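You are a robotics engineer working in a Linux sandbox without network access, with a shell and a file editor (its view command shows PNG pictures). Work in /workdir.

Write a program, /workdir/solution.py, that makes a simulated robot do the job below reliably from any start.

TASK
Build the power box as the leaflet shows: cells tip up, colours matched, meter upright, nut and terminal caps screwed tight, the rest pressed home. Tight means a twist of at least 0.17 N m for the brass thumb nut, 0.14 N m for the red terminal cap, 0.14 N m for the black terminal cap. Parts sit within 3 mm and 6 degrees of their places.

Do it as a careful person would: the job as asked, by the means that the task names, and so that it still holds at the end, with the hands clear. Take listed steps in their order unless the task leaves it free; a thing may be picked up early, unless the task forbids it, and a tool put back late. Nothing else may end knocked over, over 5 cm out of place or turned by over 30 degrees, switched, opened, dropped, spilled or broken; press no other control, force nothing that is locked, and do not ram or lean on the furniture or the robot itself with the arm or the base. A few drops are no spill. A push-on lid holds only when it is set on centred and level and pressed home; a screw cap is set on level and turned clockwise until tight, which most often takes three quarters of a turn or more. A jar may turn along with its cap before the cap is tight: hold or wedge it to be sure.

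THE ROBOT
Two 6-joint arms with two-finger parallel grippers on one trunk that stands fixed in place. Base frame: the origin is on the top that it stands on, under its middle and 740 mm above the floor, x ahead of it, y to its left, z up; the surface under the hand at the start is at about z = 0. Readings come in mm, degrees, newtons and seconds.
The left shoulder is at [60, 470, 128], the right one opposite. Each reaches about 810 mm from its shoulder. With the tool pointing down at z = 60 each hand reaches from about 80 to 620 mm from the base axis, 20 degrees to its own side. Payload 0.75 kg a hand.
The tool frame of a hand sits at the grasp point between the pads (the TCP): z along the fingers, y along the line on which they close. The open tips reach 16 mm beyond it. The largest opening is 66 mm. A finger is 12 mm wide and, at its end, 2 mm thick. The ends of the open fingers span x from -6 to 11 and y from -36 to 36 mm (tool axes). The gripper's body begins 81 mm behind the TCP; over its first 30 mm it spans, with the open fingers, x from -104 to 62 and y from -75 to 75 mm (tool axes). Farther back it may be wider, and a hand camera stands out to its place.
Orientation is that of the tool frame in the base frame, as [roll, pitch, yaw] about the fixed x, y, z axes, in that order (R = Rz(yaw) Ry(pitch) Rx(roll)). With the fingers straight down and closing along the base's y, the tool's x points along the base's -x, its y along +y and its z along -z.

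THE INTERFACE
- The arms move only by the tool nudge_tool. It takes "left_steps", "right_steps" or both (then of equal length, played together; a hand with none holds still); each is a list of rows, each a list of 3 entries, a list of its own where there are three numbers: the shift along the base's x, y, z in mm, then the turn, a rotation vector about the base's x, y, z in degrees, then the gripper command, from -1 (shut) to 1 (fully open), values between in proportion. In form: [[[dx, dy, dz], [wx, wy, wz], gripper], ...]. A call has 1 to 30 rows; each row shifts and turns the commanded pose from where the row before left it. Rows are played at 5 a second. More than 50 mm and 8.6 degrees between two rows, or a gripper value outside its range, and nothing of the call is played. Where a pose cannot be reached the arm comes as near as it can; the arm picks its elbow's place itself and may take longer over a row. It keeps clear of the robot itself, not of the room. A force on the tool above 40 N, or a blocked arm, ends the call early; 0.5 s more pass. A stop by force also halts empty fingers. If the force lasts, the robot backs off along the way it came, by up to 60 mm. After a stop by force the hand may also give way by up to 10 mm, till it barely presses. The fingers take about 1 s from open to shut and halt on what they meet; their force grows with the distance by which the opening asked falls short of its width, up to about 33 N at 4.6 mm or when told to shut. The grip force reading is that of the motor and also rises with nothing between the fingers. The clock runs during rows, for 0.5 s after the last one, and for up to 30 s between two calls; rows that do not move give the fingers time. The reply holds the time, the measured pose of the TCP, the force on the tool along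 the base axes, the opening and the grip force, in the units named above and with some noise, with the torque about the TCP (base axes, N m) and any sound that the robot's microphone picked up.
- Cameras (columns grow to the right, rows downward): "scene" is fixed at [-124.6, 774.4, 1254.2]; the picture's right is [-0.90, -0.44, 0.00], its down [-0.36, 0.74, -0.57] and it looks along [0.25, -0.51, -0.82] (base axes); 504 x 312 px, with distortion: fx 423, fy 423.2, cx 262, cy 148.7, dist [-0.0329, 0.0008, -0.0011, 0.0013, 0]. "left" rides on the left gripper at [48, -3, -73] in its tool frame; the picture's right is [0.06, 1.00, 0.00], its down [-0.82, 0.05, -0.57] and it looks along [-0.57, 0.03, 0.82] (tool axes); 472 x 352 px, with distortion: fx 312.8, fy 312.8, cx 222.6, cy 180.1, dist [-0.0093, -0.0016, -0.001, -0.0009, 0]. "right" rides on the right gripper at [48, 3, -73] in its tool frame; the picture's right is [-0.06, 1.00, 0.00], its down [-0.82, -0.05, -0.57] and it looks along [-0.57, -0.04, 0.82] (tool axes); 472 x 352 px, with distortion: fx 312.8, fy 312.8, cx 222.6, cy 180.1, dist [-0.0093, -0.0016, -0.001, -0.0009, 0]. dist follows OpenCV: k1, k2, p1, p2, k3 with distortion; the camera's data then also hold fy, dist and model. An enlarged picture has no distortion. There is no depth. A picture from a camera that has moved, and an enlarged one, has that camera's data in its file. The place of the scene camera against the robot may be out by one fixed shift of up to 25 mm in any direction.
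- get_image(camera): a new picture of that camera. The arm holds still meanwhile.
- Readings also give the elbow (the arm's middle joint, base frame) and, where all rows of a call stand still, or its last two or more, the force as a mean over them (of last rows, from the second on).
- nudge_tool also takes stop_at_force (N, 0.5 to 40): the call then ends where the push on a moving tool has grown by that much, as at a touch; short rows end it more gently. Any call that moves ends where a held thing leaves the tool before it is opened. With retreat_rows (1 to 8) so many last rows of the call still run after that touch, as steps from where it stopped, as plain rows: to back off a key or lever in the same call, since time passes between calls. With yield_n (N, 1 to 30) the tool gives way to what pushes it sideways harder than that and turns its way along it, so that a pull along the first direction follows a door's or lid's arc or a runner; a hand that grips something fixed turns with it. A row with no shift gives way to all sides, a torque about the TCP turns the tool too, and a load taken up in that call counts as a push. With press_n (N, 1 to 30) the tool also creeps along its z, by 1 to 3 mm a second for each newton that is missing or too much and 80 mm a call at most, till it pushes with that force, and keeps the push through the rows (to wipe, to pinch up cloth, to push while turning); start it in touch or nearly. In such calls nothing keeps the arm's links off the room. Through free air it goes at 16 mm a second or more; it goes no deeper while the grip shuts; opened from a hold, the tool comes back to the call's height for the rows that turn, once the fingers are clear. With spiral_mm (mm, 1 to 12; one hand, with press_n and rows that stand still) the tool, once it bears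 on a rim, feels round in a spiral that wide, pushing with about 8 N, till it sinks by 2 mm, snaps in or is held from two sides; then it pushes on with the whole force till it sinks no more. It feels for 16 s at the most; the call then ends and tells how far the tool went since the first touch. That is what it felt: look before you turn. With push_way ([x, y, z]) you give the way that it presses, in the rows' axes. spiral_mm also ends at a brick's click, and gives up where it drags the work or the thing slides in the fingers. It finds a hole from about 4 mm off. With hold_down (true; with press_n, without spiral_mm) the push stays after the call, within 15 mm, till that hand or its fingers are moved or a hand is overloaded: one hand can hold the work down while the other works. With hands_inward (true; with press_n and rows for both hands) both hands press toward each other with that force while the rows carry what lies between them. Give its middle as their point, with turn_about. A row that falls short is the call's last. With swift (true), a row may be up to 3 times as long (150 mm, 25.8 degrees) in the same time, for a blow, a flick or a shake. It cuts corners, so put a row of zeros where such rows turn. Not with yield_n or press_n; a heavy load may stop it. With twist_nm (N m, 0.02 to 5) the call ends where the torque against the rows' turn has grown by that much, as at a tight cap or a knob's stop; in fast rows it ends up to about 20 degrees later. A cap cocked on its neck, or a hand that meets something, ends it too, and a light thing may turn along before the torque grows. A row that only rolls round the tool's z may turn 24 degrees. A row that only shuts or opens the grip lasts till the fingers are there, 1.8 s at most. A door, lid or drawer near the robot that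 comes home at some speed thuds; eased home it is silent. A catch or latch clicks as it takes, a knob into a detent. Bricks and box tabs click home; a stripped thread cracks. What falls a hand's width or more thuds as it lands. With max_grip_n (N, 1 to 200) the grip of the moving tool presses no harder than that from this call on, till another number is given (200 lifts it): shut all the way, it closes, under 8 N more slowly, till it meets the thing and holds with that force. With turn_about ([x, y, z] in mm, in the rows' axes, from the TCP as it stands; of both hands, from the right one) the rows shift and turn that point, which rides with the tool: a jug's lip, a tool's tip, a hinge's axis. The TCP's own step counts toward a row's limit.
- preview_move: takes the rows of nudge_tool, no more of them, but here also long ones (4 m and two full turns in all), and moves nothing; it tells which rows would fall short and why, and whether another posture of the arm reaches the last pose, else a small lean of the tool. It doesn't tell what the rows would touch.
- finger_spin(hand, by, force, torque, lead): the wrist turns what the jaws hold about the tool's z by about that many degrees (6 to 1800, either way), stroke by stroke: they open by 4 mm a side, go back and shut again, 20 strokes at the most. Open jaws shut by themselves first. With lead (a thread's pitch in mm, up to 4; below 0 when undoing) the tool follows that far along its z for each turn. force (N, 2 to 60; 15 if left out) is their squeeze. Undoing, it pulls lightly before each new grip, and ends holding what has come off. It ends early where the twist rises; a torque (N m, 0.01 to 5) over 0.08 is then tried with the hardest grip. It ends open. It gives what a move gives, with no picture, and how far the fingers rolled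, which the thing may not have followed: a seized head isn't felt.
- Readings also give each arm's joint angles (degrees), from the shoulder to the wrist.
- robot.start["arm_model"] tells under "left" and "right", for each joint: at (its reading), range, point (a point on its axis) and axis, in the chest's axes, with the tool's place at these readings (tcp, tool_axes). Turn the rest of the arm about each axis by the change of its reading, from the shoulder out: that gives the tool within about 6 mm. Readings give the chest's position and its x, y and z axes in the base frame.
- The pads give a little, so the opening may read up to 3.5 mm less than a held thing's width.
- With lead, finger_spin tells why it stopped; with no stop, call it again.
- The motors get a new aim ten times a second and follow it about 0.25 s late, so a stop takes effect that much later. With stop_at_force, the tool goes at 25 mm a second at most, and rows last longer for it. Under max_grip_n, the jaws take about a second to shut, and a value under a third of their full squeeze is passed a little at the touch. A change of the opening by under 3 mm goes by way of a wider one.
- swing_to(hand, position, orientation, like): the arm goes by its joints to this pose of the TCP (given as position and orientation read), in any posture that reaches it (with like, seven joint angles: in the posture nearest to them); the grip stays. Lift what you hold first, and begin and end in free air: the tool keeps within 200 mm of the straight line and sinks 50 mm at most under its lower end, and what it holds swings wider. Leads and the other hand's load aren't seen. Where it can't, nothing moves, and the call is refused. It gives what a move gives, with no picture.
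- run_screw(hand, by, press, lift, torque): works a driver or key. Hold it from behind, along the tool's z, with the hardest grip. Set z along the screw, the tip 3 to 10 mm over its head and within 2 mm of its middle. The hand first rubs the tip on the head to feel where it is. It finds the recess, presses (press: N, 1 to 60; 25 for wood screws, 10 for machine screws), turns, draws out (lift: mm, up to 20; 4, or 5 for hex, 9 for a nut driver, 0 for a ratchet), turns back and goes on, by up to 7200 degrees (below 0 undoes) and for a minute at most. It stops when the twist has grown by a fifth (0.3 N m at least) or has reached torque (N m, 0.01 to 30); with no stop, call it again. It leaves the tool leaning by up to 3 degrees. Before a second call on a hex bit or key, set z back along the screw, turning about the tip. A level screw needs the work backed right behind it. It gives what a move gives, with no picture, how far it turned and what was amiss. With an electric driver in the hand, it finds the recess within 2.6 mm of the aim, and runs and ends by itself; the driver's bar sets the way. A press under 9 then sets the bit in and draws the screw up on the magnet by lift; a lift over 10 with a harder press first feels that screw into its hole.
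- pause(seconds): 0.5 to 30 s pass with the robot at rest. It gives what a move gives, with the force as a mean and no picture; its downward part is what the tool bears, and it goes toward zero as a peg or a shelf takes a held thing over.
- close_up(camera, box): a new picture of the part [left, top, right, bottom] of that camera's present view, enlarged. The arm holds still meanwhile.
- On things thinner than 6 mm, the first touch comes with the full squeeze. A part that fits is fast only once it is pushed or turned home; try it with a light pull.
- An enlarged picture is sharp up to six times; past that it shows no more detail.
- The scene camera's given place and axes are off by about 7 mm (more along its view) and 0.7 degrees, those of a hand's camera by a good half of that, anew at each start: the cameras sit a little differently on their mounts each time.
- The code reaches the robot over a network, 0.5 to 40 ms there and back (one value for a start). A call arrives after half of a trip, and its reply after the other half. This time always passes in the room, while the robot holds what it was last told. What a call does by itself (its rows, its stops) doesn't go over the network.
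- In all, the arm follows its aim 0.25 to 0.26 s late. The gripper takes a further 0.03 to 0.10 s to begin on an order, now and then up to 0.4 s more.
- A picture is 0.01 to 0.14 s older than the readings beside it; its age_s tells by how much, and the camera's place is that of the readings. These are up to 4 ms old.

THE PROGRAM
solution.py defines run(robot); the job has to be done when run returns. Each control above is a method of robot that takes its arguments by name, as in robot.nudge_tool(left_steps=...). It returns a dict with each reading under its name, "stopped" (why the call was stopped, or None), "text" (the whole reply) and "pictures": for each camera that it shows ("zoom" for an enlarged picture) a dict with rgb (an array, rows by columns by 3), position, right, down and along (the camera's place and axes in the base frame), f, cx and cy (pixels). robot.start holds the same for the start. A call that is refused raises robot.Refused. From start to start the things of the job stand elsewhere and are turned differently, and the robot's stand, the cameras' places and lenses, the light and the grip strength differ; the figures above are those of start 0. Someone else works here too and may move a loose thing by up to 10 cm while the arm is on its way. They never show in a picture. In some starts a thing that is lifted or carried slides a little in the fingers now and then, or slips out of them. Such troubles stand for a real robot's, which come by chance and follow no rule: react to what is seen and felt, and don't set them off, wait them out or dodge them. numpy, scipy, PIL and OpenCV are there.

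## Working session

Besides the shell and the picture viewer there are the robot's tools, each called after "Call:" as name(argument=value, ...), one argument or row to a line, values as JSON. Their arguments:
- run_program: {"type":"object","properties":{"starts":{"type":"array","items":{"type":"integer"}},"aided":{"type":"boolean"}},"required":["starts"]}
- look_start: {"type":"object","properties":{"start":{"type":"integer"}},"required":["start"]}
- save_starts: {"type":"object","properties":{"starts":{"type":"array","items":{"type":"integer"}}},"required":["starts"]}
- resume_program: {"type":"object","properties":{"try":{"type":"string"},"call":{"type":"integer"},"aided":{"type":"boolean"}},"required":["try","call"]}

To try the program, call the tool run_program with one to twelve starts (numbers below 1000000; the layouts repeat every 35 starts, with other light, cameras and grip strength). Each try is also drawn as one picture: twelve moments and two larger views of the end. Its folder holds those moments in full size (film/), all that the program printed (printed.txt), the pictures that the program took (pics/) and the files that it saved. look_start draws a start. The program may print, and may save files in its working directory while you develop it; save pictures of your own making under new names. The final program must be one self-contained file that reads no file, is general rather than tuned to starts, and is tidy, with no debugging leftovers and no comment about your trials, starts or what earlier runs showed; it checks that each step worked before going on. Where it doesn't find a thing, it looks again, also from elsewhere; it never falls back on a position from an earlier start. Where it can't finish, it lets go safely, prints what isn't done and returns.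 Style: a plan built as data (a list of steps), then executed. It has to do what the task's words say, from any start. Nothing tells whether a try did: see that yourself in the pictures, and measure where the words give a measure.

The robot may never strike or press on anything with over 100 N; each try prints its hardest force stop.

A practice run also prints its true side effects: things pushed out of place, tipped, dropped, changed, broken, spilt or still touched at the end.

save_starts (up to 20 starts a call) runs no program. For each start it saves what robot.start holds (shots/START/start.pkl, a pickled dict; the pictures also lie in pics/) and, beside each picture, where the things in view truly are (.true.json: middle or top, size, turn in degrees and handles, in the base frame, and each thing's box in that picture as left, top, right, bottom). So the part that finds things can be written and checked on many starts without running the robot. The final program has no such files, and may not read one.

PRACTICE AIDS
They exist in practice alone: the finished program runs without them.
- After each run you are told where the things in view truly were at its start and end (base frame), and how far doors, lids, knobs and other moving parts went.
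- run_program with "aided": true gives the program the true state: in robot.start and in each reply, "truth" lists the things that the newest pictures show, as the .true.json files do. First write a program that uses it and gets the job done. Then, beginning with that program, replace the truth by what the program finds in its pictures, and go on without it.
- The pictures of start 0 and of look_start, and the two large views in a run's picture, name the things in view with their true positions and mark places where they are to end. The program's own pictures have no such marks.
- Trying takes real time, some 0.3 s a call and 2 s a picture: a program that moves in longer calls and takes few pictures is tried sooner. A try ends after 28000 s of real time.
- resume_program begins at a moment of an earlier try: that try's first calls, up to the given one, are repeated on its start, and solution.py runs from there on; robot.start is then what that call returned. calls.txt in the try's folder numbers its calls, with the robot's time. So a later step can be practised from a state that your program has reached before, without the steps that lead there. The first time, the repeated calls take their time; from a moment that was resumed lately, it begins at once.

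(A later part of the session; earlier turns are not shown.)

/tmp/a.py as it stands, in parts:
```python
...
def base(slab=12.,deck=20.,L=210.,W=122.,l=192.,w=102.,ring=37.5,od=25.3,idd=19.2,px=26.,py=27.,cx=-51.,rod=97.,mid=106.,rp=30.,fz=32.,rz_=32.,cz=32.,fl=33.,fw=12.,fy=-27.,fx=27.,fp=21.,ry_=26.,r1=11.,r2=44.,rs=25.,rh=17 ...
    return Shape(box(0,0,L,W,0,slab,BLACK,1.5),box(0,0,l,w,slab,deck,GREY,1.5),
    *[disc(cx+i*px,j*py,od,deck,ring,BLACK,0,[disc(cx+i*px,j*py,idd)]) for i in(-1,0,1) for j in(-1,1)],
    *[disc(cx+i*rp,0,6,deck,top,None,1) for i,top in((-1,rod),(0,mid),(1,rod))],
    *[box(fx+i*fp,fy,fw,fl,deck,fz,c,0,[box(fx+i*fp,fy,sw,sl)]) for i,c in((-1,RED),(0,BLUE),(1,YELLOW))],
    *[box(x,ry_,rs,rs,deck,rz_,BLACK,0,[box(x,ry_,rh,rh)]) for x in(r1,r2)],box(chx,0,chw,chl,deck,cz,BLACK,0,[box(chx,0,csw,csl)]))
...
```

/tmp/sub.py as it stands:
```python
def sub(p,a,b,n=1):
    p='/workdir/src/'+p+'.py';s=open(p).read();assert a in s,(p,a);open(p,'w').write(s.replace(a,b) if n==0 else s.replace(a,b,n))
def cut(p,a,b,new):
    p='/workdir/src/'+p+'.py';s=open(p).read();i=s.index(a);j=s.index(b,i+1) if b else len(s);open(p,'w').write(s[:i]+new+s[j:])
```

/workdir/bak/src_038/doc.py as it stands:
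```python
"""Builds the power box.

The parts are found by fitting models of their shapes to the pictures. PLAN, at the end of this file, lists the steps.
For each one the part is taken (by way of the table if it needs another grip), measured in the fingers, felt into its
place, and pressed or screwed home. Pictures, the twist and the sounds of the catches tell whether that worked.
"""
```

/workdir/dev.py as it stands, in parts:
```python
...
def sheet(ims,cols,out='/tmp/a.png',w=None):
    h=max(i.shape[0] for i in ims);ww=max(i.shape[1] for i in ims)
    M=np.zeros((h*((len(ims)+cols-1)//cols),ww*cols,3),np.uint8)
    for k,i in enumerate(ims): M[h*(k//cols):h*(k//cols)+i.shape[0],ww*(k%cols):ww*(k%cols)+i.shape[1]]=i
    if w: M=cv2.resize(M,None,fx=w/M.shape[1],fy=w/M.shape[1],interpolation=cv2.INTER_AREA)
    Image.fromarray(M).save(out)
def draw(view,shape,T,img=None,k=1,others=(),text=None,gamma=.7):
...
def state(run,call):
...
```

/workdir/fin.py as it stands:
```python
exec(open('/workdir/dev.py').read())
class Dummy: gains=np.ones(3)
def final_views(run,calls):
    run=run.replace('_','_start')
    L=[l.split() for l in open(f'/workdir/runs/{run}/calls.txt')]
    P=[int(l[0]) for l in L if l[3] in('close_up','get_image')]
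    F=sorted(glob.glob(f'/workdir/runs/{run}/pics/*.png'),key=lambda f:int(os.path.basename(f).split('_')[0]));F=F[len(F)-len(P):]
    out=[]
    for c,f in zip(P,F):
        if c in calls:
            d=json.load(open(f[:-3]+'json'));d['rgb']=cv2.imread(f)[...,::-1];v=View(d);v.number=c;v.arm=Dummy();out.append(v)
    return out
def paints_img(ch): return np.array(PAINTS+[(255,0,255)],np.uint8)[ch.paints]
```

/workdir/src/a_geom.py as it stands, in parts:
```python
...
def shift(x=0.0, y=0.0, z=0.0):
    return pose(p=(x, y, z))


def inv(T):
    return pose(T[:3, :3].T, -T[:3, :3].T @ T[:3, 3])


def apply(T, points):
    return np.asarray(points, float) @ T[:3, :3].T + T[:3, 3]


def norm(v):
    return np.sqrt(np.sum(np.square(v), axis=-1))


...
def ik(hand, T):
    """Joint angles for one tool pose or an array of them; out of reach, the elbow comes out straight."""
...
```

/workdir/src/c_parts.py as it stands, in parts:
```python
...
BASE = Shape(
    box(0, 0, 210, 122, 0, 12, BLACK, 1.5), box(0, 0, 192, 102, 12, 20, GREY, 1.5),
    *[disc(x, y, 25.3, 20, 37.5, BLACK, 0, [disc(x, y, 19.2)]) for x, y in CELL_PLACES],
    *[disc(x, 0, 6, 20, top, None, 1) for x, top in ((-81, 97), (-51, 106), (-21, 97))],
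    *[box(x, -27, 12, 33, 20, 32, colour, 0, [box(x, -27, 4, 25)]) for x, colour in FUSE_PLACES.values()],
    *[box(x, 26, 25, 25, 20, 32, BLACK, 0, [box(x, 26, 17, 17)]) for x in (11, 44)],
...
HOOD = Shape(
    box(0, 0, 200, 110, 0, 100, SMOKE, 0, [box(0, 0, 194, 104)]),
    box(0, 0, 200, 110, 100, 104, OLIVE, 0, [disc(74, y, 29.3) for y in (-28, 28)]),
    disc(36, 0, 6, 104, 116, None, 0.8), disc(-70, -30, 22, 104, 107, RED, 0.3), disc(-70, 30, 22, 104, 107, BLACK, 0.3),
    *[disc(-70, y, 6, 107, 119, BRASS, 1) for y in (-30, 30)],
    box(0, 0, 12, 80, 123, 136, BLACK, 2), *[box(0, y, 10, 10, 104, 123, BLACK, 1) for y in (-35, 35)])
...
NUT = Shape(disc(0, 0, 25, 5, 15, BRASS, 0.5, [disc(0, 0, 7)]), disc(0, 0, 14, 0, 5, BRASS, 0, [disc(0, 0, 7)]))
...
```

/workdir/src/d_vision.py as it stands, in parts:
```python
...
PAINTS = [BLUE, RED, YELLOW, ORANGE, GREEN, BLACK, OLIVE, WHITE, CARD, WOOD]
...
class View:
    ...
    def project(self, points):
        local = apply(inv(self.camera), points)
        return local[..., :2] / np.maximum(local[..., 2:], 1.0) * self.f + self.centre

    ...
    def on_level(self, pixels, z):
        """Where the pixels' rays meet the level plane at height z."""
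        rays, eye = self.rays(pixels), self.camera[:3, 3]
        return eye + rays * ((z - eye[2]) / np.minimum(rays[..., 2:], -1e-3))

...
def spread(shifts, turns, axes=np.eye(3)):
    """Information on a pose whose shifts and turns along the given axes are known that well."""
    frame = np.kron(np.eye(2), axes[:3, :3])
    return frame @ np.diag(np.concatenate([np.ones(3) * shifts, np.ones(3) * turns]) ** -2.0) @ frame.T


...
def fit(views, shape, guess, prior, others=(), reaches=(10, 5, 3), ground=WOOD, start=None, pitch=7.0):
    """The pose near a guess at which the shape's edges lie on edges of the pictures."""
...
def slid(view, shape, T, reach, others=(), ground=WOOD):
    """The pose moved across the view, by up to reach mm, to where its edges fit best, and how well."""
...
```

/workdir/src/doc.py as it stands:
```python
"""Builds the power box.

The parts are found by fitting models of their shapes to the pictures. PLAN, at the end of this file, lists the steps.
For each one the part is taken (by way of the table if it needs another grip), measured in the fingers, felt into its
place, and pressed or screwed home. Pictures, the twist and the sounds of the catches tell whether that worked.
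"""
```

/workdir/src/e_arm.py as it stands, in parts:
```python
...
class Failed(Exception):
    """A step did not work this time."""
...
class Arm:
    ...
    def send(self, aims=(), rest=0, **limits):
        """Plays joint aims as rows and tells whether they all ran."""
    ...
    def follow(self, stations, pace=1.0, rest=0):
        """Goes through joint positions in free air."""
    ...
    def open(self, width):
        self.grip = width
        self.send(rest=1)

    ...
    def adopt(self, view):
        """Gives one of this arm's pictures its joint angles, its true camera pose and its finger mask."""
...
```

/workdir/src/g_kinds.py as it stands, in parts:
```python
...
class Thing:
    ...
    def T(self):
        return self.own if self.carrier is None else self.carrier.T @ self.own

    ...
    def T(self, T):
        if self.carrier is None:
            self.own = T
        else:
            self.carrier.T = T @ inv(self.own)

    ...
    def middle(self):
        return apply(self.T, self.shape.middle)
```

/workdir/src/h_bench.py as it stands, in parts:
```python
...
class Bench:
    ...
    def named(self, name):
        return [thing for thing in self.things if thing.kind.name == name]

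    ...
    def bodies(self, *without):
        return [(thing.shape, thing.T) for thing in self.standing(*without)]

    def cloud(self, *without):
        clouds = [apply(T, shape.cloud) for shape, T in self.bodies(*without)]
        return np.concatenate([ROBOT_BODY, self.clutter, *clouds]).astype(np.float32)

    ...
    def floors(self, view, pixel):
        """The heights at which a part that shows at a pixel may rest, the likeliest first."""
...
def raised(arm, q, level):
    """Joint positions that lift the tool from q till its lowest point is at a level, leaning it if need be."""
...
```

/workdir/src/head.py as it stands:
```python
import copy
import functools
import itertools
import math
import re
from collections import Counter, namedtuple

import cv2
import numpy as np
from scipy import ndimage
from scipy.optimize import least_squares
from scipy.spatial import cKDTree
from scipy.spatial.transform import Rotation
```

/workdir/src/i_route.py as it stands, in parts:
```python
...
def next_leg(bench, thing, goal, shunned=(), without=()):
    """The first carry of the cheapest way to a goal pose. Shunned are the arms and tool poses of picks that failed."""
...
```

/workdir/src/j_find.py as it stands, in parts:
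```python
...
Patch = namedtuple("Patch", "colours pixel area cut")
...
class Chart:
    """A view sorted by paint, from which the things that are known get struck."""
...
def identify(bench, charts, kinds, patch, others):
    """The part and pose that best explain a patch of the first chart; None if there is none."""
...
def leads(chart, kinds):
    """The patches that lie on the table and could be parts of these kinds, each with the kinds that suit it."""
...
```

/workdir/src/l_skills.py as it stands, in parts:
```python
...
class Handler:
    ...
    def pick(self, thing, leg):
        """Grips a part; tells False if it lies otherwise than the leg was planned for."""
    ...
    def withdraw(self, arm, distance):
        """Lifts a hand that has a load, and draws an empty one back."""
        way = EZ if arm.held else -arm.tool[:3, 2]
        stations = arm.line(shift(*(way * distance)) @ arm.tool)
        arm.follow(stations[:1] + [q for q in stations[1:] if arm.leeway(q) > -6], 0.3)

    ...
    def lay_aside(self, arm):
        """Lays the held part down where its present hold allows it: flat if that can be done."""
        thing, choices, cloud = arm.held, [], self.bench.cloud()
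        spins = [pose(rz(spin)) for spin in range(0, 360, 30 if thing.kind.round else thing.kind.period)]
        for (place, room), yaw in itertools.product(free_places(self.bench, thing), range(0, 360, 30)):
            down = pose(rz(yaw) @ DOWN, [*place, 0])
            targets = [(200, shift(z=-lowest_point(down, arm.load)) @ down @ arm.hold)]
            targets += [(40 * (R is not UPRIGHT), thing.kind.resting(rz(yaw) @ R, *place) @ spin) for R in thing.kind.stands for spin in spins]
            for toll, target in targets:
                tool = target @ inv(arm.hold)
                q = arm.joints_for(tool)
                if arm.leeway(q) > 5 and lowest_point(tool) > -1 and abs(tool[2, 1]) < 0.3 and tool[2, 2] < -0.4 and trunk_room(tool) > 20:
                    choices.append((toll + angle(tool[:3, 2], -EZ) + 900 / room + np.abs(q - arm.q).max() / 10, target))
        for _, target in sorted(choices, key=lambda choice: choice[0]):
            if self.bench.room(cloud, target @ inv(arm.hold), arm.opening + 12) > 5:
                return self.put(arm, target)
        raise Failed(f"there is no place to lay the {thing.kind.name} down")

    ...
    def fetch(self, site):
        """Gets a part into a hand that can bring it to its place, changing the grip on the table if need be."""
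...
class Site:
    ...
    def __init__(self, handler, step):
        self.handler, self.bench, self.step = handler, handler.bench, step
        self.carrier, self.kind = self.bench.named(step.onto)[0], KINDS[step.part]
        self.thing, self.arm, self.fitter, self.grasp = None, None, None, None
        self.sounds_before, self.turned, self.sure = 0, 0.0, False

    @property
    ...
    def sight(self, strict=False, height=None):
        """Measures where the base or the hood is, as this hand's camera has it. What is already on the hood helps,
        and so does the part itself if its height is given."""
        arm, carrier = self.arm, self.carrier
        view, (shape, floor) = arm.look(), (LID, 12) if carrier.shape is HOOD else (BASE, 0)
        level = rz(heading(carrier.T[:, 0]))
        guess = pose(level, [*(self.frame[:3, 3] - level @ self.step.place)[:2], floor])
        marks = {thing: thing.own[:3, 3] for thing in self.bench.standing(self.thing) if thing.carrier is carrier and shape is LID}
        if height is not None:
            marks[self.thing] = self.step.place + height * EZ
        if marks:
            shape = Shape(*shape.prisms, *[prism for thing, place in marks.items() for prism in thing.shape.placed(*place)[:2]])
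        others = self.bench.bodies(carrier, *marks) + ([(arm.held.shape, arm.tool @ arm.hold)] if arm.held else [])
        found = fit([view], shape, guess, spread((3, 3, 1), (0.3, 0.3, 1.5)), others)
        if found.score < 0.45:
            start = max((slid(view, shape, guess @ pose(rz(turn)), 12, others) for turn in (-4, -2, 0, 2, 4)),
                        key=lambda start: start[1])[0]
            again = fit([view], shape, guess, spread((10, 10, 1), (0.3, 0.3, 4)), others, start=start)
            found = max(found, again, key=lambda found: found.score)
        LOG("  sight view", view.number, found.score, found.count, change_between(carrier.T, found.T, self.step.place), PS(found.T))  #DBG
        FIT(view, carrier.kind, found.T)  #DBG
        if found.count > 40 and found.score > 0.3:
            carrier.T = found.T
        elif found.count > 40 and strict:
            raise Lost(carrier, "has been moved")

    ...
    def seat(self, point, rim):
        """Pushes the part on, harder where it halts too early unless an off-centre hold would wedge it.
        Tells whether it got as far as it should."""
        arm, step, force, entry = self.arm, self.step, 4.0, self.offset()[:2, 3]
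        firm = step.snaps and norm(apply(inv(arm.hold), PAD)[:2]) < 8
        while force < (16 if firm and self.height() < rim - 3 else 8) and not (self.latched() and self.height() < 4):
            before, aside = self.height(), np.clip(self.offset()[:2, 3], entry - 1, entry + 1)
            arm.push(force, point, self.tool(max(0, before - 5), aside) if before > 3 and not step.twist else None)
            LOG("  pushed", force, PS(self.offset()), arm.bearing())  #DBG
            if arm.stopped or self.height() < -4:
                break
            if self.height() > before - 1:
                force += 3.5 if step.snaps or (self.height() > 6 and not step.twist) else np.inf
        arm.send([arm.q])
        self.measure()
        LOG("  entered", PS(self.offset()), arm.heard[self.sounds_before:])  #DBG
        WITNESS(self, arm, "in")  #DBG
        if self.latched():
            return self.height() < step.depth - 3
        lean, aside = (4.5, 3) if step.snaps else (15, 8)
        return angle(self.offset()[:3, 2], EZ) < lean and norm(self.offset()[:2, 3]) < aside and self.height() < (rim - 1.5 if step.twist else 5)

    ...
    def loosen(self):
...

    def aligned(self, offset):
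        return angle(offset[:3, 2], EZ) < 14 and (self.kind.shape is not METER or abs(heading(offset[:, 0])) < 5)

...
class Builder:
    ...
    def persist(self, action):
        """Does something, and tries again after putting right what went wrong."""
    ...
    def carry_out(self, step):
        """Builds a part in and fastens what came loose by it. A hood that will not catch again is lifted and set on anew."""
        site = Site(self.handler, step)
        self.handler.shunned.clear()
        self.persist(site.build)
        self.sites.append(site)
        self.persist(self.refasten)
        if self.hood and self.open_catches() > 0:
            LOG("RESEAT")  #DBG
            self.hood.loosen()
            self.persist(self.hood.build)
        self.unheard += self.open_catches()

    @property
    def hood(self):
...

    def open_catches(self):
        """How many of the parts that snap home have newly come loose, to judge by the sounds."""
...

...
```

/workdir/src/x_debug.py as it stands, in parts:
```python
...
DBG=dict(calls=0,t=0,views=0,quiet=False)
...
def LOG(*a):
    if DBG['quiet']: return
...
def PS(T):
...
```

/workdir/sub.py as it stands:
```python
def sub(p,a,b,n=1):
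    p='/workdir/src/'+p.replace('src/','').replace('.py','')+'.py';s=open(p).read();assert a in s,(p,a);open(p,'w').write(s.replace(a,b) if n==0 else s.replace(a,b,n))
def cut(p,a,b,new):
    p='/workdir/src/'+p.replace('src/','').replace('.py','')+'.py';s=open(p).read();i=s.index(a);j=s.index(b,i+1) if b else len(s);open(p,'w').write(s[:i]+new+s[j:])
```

```bash
cd /workdir && cat > /tmp/e.py <<'E'
exec(open('/workdir/sub.py').read())
sub('l_skills','''        thing, choices, cloud = arm.held, [], self.bench.cloud()
''','''        thing, choices, cloud = arm.held, [], self.bench.cloud()
        if thing.shape is HOOD:
            arm.follow([arm.q, *raised(arm, arm.q, BASE.high[2] + 15)], pace=0.3)
''')
sub('l_skills','''        self.sounds_before, self.turned, self.sure = 0, 0.0, False
''','''        self.sounds_before, self.turned, self.sure, self.pressed_to = 0, 0.0, False, []
''')
sub('l_skills','''        arm, carrier = self.arm, self.carrier
        view, (shape''','''        arm, carrier = self.arm, self.thing if self.thing and self.thing.shape is HOOD else self.carrier
        view, (shape''')
sub('l_skills','''arm.heard[self.sounds_before:])  #DBG
        arm.send([arm.q])
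        self.handler.withdraw(arm, 35)
''','''arm.heard[self.sounds_before:])  #DBG
        self.pressed_to.append(apply(arm.tool, tip)[2])
        arm.send([arm.q])
        self.handler.withdraw(arm, 35)
''')
sub('l_skills','''        if self.hood and self.open_catches() > 0:
            LOG("RESEAT")  #DBG
            self.hood.loosen()
            self.persist(self.hood.build)
        self.unheard += self.open_catches()
''','''        hood = self.hood
        if hood and self.open_catches() > 0 and (hood.pressed_to[-1] > min(hood.pressed_to) + 2 or not hood.sure):
            LOG("RESEAT")  #DBG
            hood.loosen()
            self.persist(hood.take_off)
            self.persist(hood.build)
        self.unheard += self.open_catches()
''')
sub('l_skills','''A hood that will not catch again is lifted and set on anew.''','''A hood that stands proud is taken off and set on anew.''')
sub('l_skills','''    def aligned(self, offset):
''','''    def take_off(self):
        """Lays the loosened part down on the table, unless it is there already."""
        if any(norm((thing.T - self.frame)[:2, 3]) < 50 for thing in self.bench.named(self.step.part)):
            self.handler.lay_aside(self.handler.fetch(self))

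    def aligned(self, offset):
''')
E
./py /tmp/e.py; grep -n 'come_over(leg' -B1 -A1 src/l_skills.py; cat pv.py; sed -n 400,425p runs/038_start256/calls.txt | cut -c1-100
```

```text
188-            if thing.shape is HOOD and leg.last:
189:                site.come_over(leg.arm, shift(z=25) @ site.frame @ leg.release)
190-            if self.pick(thing, leg):
# pv.py RUN t0 t1 [cols] : montage of a final run's pictures
import sys,glob,json,cv2,numpy as np,os
run=sys.argv[1].replace('_','_start');t0,t1=float(sys.argv[2]),float(sys.argv[3]);cols=int(sys.argv[4]) if len(sys.argv)>4 else 5
L=[l.split() for l in open(f'runs/{run}/calls.txt')]
P=[l for l in L if l[3] in('close_up','get_image')]
F=sorted(glob.glob(f'runs/{run}/pics/*.png'),key=lambda f:int(os.path.basename(f).split('_')[0]))
F=F[len(F)-len(P):]
ims=[]
W=1500//cols
for l,f in zip(P,F):
    if t0<=float(l[1])<=t1:
        im=cv2.imread(f);h,w=im.shape[:2];s=min(W/w,W*.75/h);im=cv2.resize(im,None,fx=s,fy=s,interpolation=cv2.INTER_AREA);c=np.zeros((int(W*.75)+1,W,3),np.uint8);c[:im.shape[0],:im.shape[1]]=im
        j=json.load(open(f[:-3]+'json'))
        cv2.putText(c,f'{l[0]} {l[1]}s',(3,14),0,.5,(0,255,255),1);ims.append(c);print(l[0],l[1],os.path.basename(f),np.round(j['position']))
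while len(ims)%cols: ims.append(ims[0]*0)
cv2.imwrite('/tmp/a.png',np.vstack([np.hstack(ims[i:i+cols]) for i in range(0,len(ims),cols)]))
400 380.4 s nudge_tool
401 381.2 s nudge_tool
402 381.2 s close_up
403 381.7 s close_up
404 382.6 s nudge_tool
405 384.2 s nudge_tool
406 389.1 s nudge_tool
407 389.1 s close_up
408 389.9 s nudge_tool
409 391.0 s nudge_tool
410 391.1 s close_up
411 392.2 s nudge_tool
412 393.4 s nudge_tool
413 394.7 s nudge_tool
414 399.6 s nudge_tool
415 399.6 s close_up
416 399.7 s close_up
417 399.8 s close_up
418 403.6 s nudge_tool
419 403.6 s close_up
420 406.6 s nudge_tool
421 406.7 s close_up
422 409.1 s nudge_tool
423 409.1 s close_up
424 426.6 s nudge_tool
425 426.6 s close_up
```

```bash
cd /workdir && cat > /tmp/e.py <<'E'
exec(open('/workdir/sub.py').read())
cut('l_skills','''        if any(norm((thing.T - self.frame)''','''    def aligned''','''        for thing in self.bench.named(self.step.part):
            if norm((thing.T - self.frame)[:2, 3]) < 50:
                leg = next_leg(self.bench, thing, self.frame)
                if not (leg.last and self.handler.pick(thing, leg)):
                    raise Failed(f"the {self.step.part} cannot be taken off")
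                self.handler.lay_aside(leg.arm)

''')
E
./py /tmp/e.py; ./py pv.py 038_256 380 440 4 | head -30
```

```text
402 381.2 439_zoom.png [331.  95. 196.]
403 381.7 440_zoom.png [331.  95. 196.]
407 389.1 444_zoom.png [385.   8. 219.]
410 391.1 448_zoom.png [383.   7. 194.]
415 399.6 453_zoom.png [328.  99. 237.]
416 399.7 454_zoom.png [328.  99. 237.]
417 399.8 455_zoom.png [328.  99. 237.]
419 403.6 457_zoom.png [360.  43. 372.]
421 406.7 459_zoom.png [174.  56. 302.]
423 409.1 461_zoom.png [322. 248. 300.]
425 426.6 464_zoom.png [303. 261. 453.]
426 427.0 465_zoom.png [303. 261. 453.]
427 427.1 466_zoom.png [303. 261. 453.]
428 427.6 467_zoom.png [303. 261. 453.]
429 427.7 468_zoom.png [303. 261. 453.]
430 428.1 469_zoom.png [303. 261. 453.]
431 428.2 470_zoom.png [303. 261. 453.]
432 429.0 471_zoom.png [303. 262. 453.]
433 430.3 472_zoom.png [303. 262. 454.]
434 431.0 473_zoom.png [303. 262. 454.]
435 431.2 474_zoom.png [303. 262. 454.]
437 432.8 476_zoom.png [373. 246. 376.]
438 433.1 477_zoom.png [373. 246. 376.]
439 433.7 478_zoom.png [373. 246. 376.]
440 434.4 479_zoom.png [373. 246. 376.]
441 434.7 480_zoom.png [373. 246. 376.]
442 434.8 481_zoom.png [373. 246. 376.]
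443 435.6 482_zoom.png [373. 246. 376.]
444 435.6 483_zoom.png [373. 246. 376.]
445 435.9 484_zoom.png [373. 246. 376.]
```

```bash
cd /workdir && ./py pv.py 038_256 380 427.05 4 >/dev/null
```

```text
(no output)
```

View /tmp/a.png

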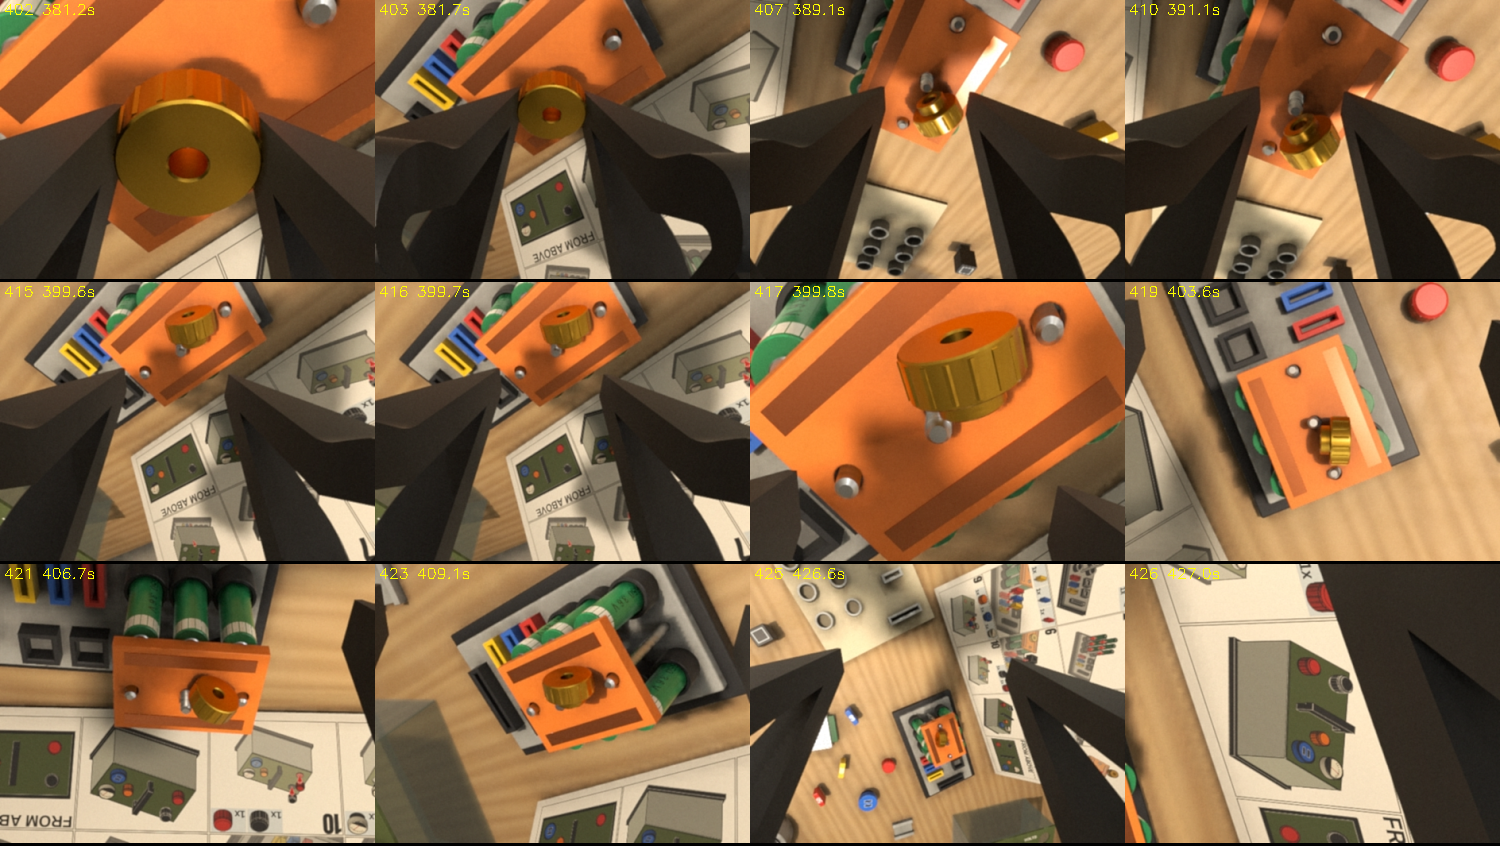

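```bash
cd /workdir && cat >> fin.py <<'E'
def adopted(run,calls,arm,opening=66):
    V=final_views(run,calls)
    for v in V: v.arm=arm;v.opening=opening;v.reading=ik(arm.hand,arm.bias@v.read@inv(arm.given_mount));arm.adopt(v)
    return V
E
cat > /tmp/n.py <<'E'
exec(open('/workdir/fin.py').read())
B=state('039_start256',501);arm=B.arms[0];base=B.named('base')[0];nut=B.named('nut')[0];nut.T=base.T@shift(-51,0,93)
others=B.bodies(nut);charts=[]
for view in adopted('038_256',(419,421,423),arm):
    found=fit([view],base.shape,base.T,spread(2,.5),B.bodies(base),start=slid(view,base.shape,base.T,6)[0]);print(found.score,found.count,PS(inv(base.T)@found.T))
    view.camera=base.T@inv(found.T)@view.camera;charts.append(Chart(view,others))
hints=[(0,Patch(PAINTS,charts[0].view.project(nut.middle),0,False),[nut.kind])]
hints+=[(i,p,k) for i,c in enumerate(charts[:2]) for p,k in leads(c,[nut.kind]) if norm(c.view.on_level(p.pixel,nut.middle[2])-nut.middle)<35]
best=None
for i,p,k in hints:
    DBG['alt']=[];t=identify(B,charts[i:]+charts[:i],k,p,others);print(i,p[1:],B.floors(charts[i].view,p.pixel),t and (t.score,PS(t.T)))
    for a in DBG['alt'][:8]: print('   ',PS(a[1]),np.round(a[2:],2))
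    if t and (best is None or t.score>best.score): best=t
sheet([draw(c.view,best and NUT,best and best.T) for c in charts]+[paints_img(c) for c in charts],3)
E
./py /tmp/n.py
```

```text
0.5313375922658399 525 [-0.5 -1.3 1.3 | 0.3 -0.3 -0.1]
0.5779168392110956 535 [-0.2 -0.5 0.6 | -0.1 0.2 -0.1]
0.6896875381716725 692 [-0.8 -1.0 -0.1 | 0.1 0.1 -0.1]
0 (array([238.67, 176.05]), 0, False) [0, np.float64(104.99333860175824)] (np.float64(0.20835754029150022), '[356.9 51.6 104.3 | -138.6 75.2 -81.8]')
    [367.3 55.8 107.2 | -0.1 0.4 -0.8] [0.51 0.05 0.32]
    [365.0 51.8 96.7 | -22.0 2.2 -8.3] [0.74 0.08 0.33]
    [366.1 62.0 97.4 | 27.5 -4.1 4.9] [0.71 0.11 0.36]
    [363.5 54.1 97.6 | -15.3 15.7 -3.6] [0.71 0.09 0.32]
    [364.1 60.7 94.0 | 7.1 22.4 -4.2] [0.74 0.11 0.35]
    [370.3 57.0 96.1 | 8.3 -23.0 -7.7] [0.68 0.1  0.33]
    [364.6 52.8 118.4 | 179.8 -2.2 176.5] [0.61 0.08 0.28]
    [363.6 56.3 112.4 | 165.3 -8.0 -177.9] [0.74 0.11 0.35]
0 (array([265.16, 202.1 ]), np.float64(435.00257089873634), np.False_) [0, np.float64(91.94149735904233)] (np.float64(0.30491847638592084), '[370.3 57.8 103.8 | 8.3 88.2 161.1]')
    [370.3 57.8 103.8 | 8.3 88.2 161.1] [0.82 0.26 0.45]
    [370.2 57.8 103.9 | -4.3 87.6 148.6] [0.82 0.25 0.46]
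    [370.2 57.9 103.9 | 41.4 86.5 -165.1] [0.82 0.24 0.45]
    [370.2 57.9 103.8 | -46.4 86.5 106.9] [0.82 0.25 0.46]
    [370.2 57.9 103.8 | 31.4 87.3 -175.0] [0.82 0.25 0.45]
    [370.2 57.9 103.8 | 43.9 86.4 -162.5] [0.82 0.24 0.45]
    [362.0 61.8 91.3 | -2.3 -3.9 -1.7] [0.73 0.14 0.33]
    [369.8 59.5 90.3 | -13.4 -32.1 2.8] [0.72 0.17 0.32]
1 (array([256.38, 169.52]), np.float64(59.05135892900208), np.False_) [0, np.float64(91.95521993355277)] (np.float64(0.2584240759467402), '[370.2 56.5 103.0 | -107.9 87.3 46.2]')
    [363.7 53.2 92.0 | -2.0 -3.5 2.6] [0.72 0.06 0.32]
    [362.7 56.1 90.3 | 3.1 3.9 -5.1] [0.73 0.09 0.34]
    [363.2 56.3 90.2 | 7.9 1.1 -1.3] [0.68 0.09 0.33]
    [362.1 63.2 92.8 | 22.1 2.2 3.6] [0.75 0.1  0.35]
    [362.7 57.1 90.8 | 6.6 2.4 7.5] [0.7  0.09 0.33]
    [362.1 57.7 91.2 | 10.4 1.9 13.7] [0.7  0.08 0.33]
    [357.7 48.4 106.5 | 3.6 87.8 115.9] [0.65 0.08 0.27]
    [361.6 49.7 102.9 | -36.1 85.5 51.5] [0.76 0.13 0.38]
```

```bash
cd /workdir && ls && wc -l src/* && cat /tmp/n.py && cat build.sh final.sh
```

```text
__pycache__
audit.py
bak
base.pkl
build.sh
cal11.pkl
cal11.py
calib.py
ch.py
ch2.py
clut.py
clut2.py
det.py
det2.py
detrep.py
detshow.py
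dev.py
dims.py
drift.py
ends
ent.py
fake.py
far.py
fin.py
final.sh
fric.py
kc.py
kc2.py
kin.pkl
km.py
lg
maps.py
mk.sh
mont.py
mp.py
names.py
near.py
pics
plot.py
pushes
pv.py
py
rng
routes.py
runs
scr.py
sg.py
sg2.py
sg3.py
shots
solution.py
src
st
start0
stats.py
stitch.py
stu.py
sub.py
sv.py
taps
tp.py
tr.py
trk.py
trk2.py
tw.py
v.py
   138 src/a_geom.py
   134 src/b_shape.py
    58 src/c_jaws.py
    57 src/c_parts.py
   307 src/d_vision.py
     6 src/doc.py
   294 src/e_arm.py
    71 src/f_calib.py
   102 src/g_kinds.py
   134 src/h_bench.py
    14 src/head.py
   124 src/i_route.py
   224 src/j_find.py
   279 src/k_scout.py
    37 src/kin0.py
   645 src/l_skills.py
    38 src/m_plan.py
   128 src/old_geom.py
    25 src/x_debug.py
    54 src/x_simple.py
    81 src/x_truth.py
  2950 total
exec(open('/workdir/fin.py').read())
B=state('039_start256',501);arm=B.arms[0];base=B.named('base')[0];nut=B.named('nut')[0];nut.T=base.T@shift(-51,0,93)
others=B.bodies(nut);charts=[]
for view in adopted('038_256',(419,421,423),arm):
    found=fit([view],base.shape,base.T,spread(2,.5),B.bodies(base),start=slid(view,base.shape,base.T,6)[0]);print(found.score,found.count,PS(inv(base.T)@found.T))
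    view.camera=base.T@inv(found.T)@view.camera;charts.append(Chart(view,others))
hints=[(0,Patch(PAINTS,charts[0].view.project(nut.middle),0,False),[nut.kind])]
hints+=[(i,p,k) for i,c in enumerate(charts[:2]) for p,k in leads(c,[nut.kind]) if norm(c.view.on_level(p.pixel,nut.middle[2])-nut.middle)<35]
best=None
for i,p,k in hints:
    DBG['alt']=[];t=identify(B,charts[i:]+charts[:i],k,p,others);print(i,p[1:],B.floors(charts[i].view,p.pixel),t and (t.score,PS(t.T)))
    for a in DBG['alt'][:8]: print('   ',PS(a[1]),np.round(a[2:],2))
    if t and (best is None or t.score>best.score): best=t
sheet([draw(c.view,best and NUT,best and best.T) for c in charts]+[paints_img(c) for c in charts],3)
#!/bin/bash
# dev build: build.sh tail.py
cd /workdir; cat src/head.py src/x_debug.py src/[a-m]_*.py src/x_truth.py $1 > solution.py; python3 -m py_compile solution.py
#!/bin/bash
cd /workdir; cat src/doc.py src/head.py src/[a-m]_*.py | grep -v '#DBG' > solution.py; python3 -m py_compile solution.py && ./py names.py; wc solution.py
```

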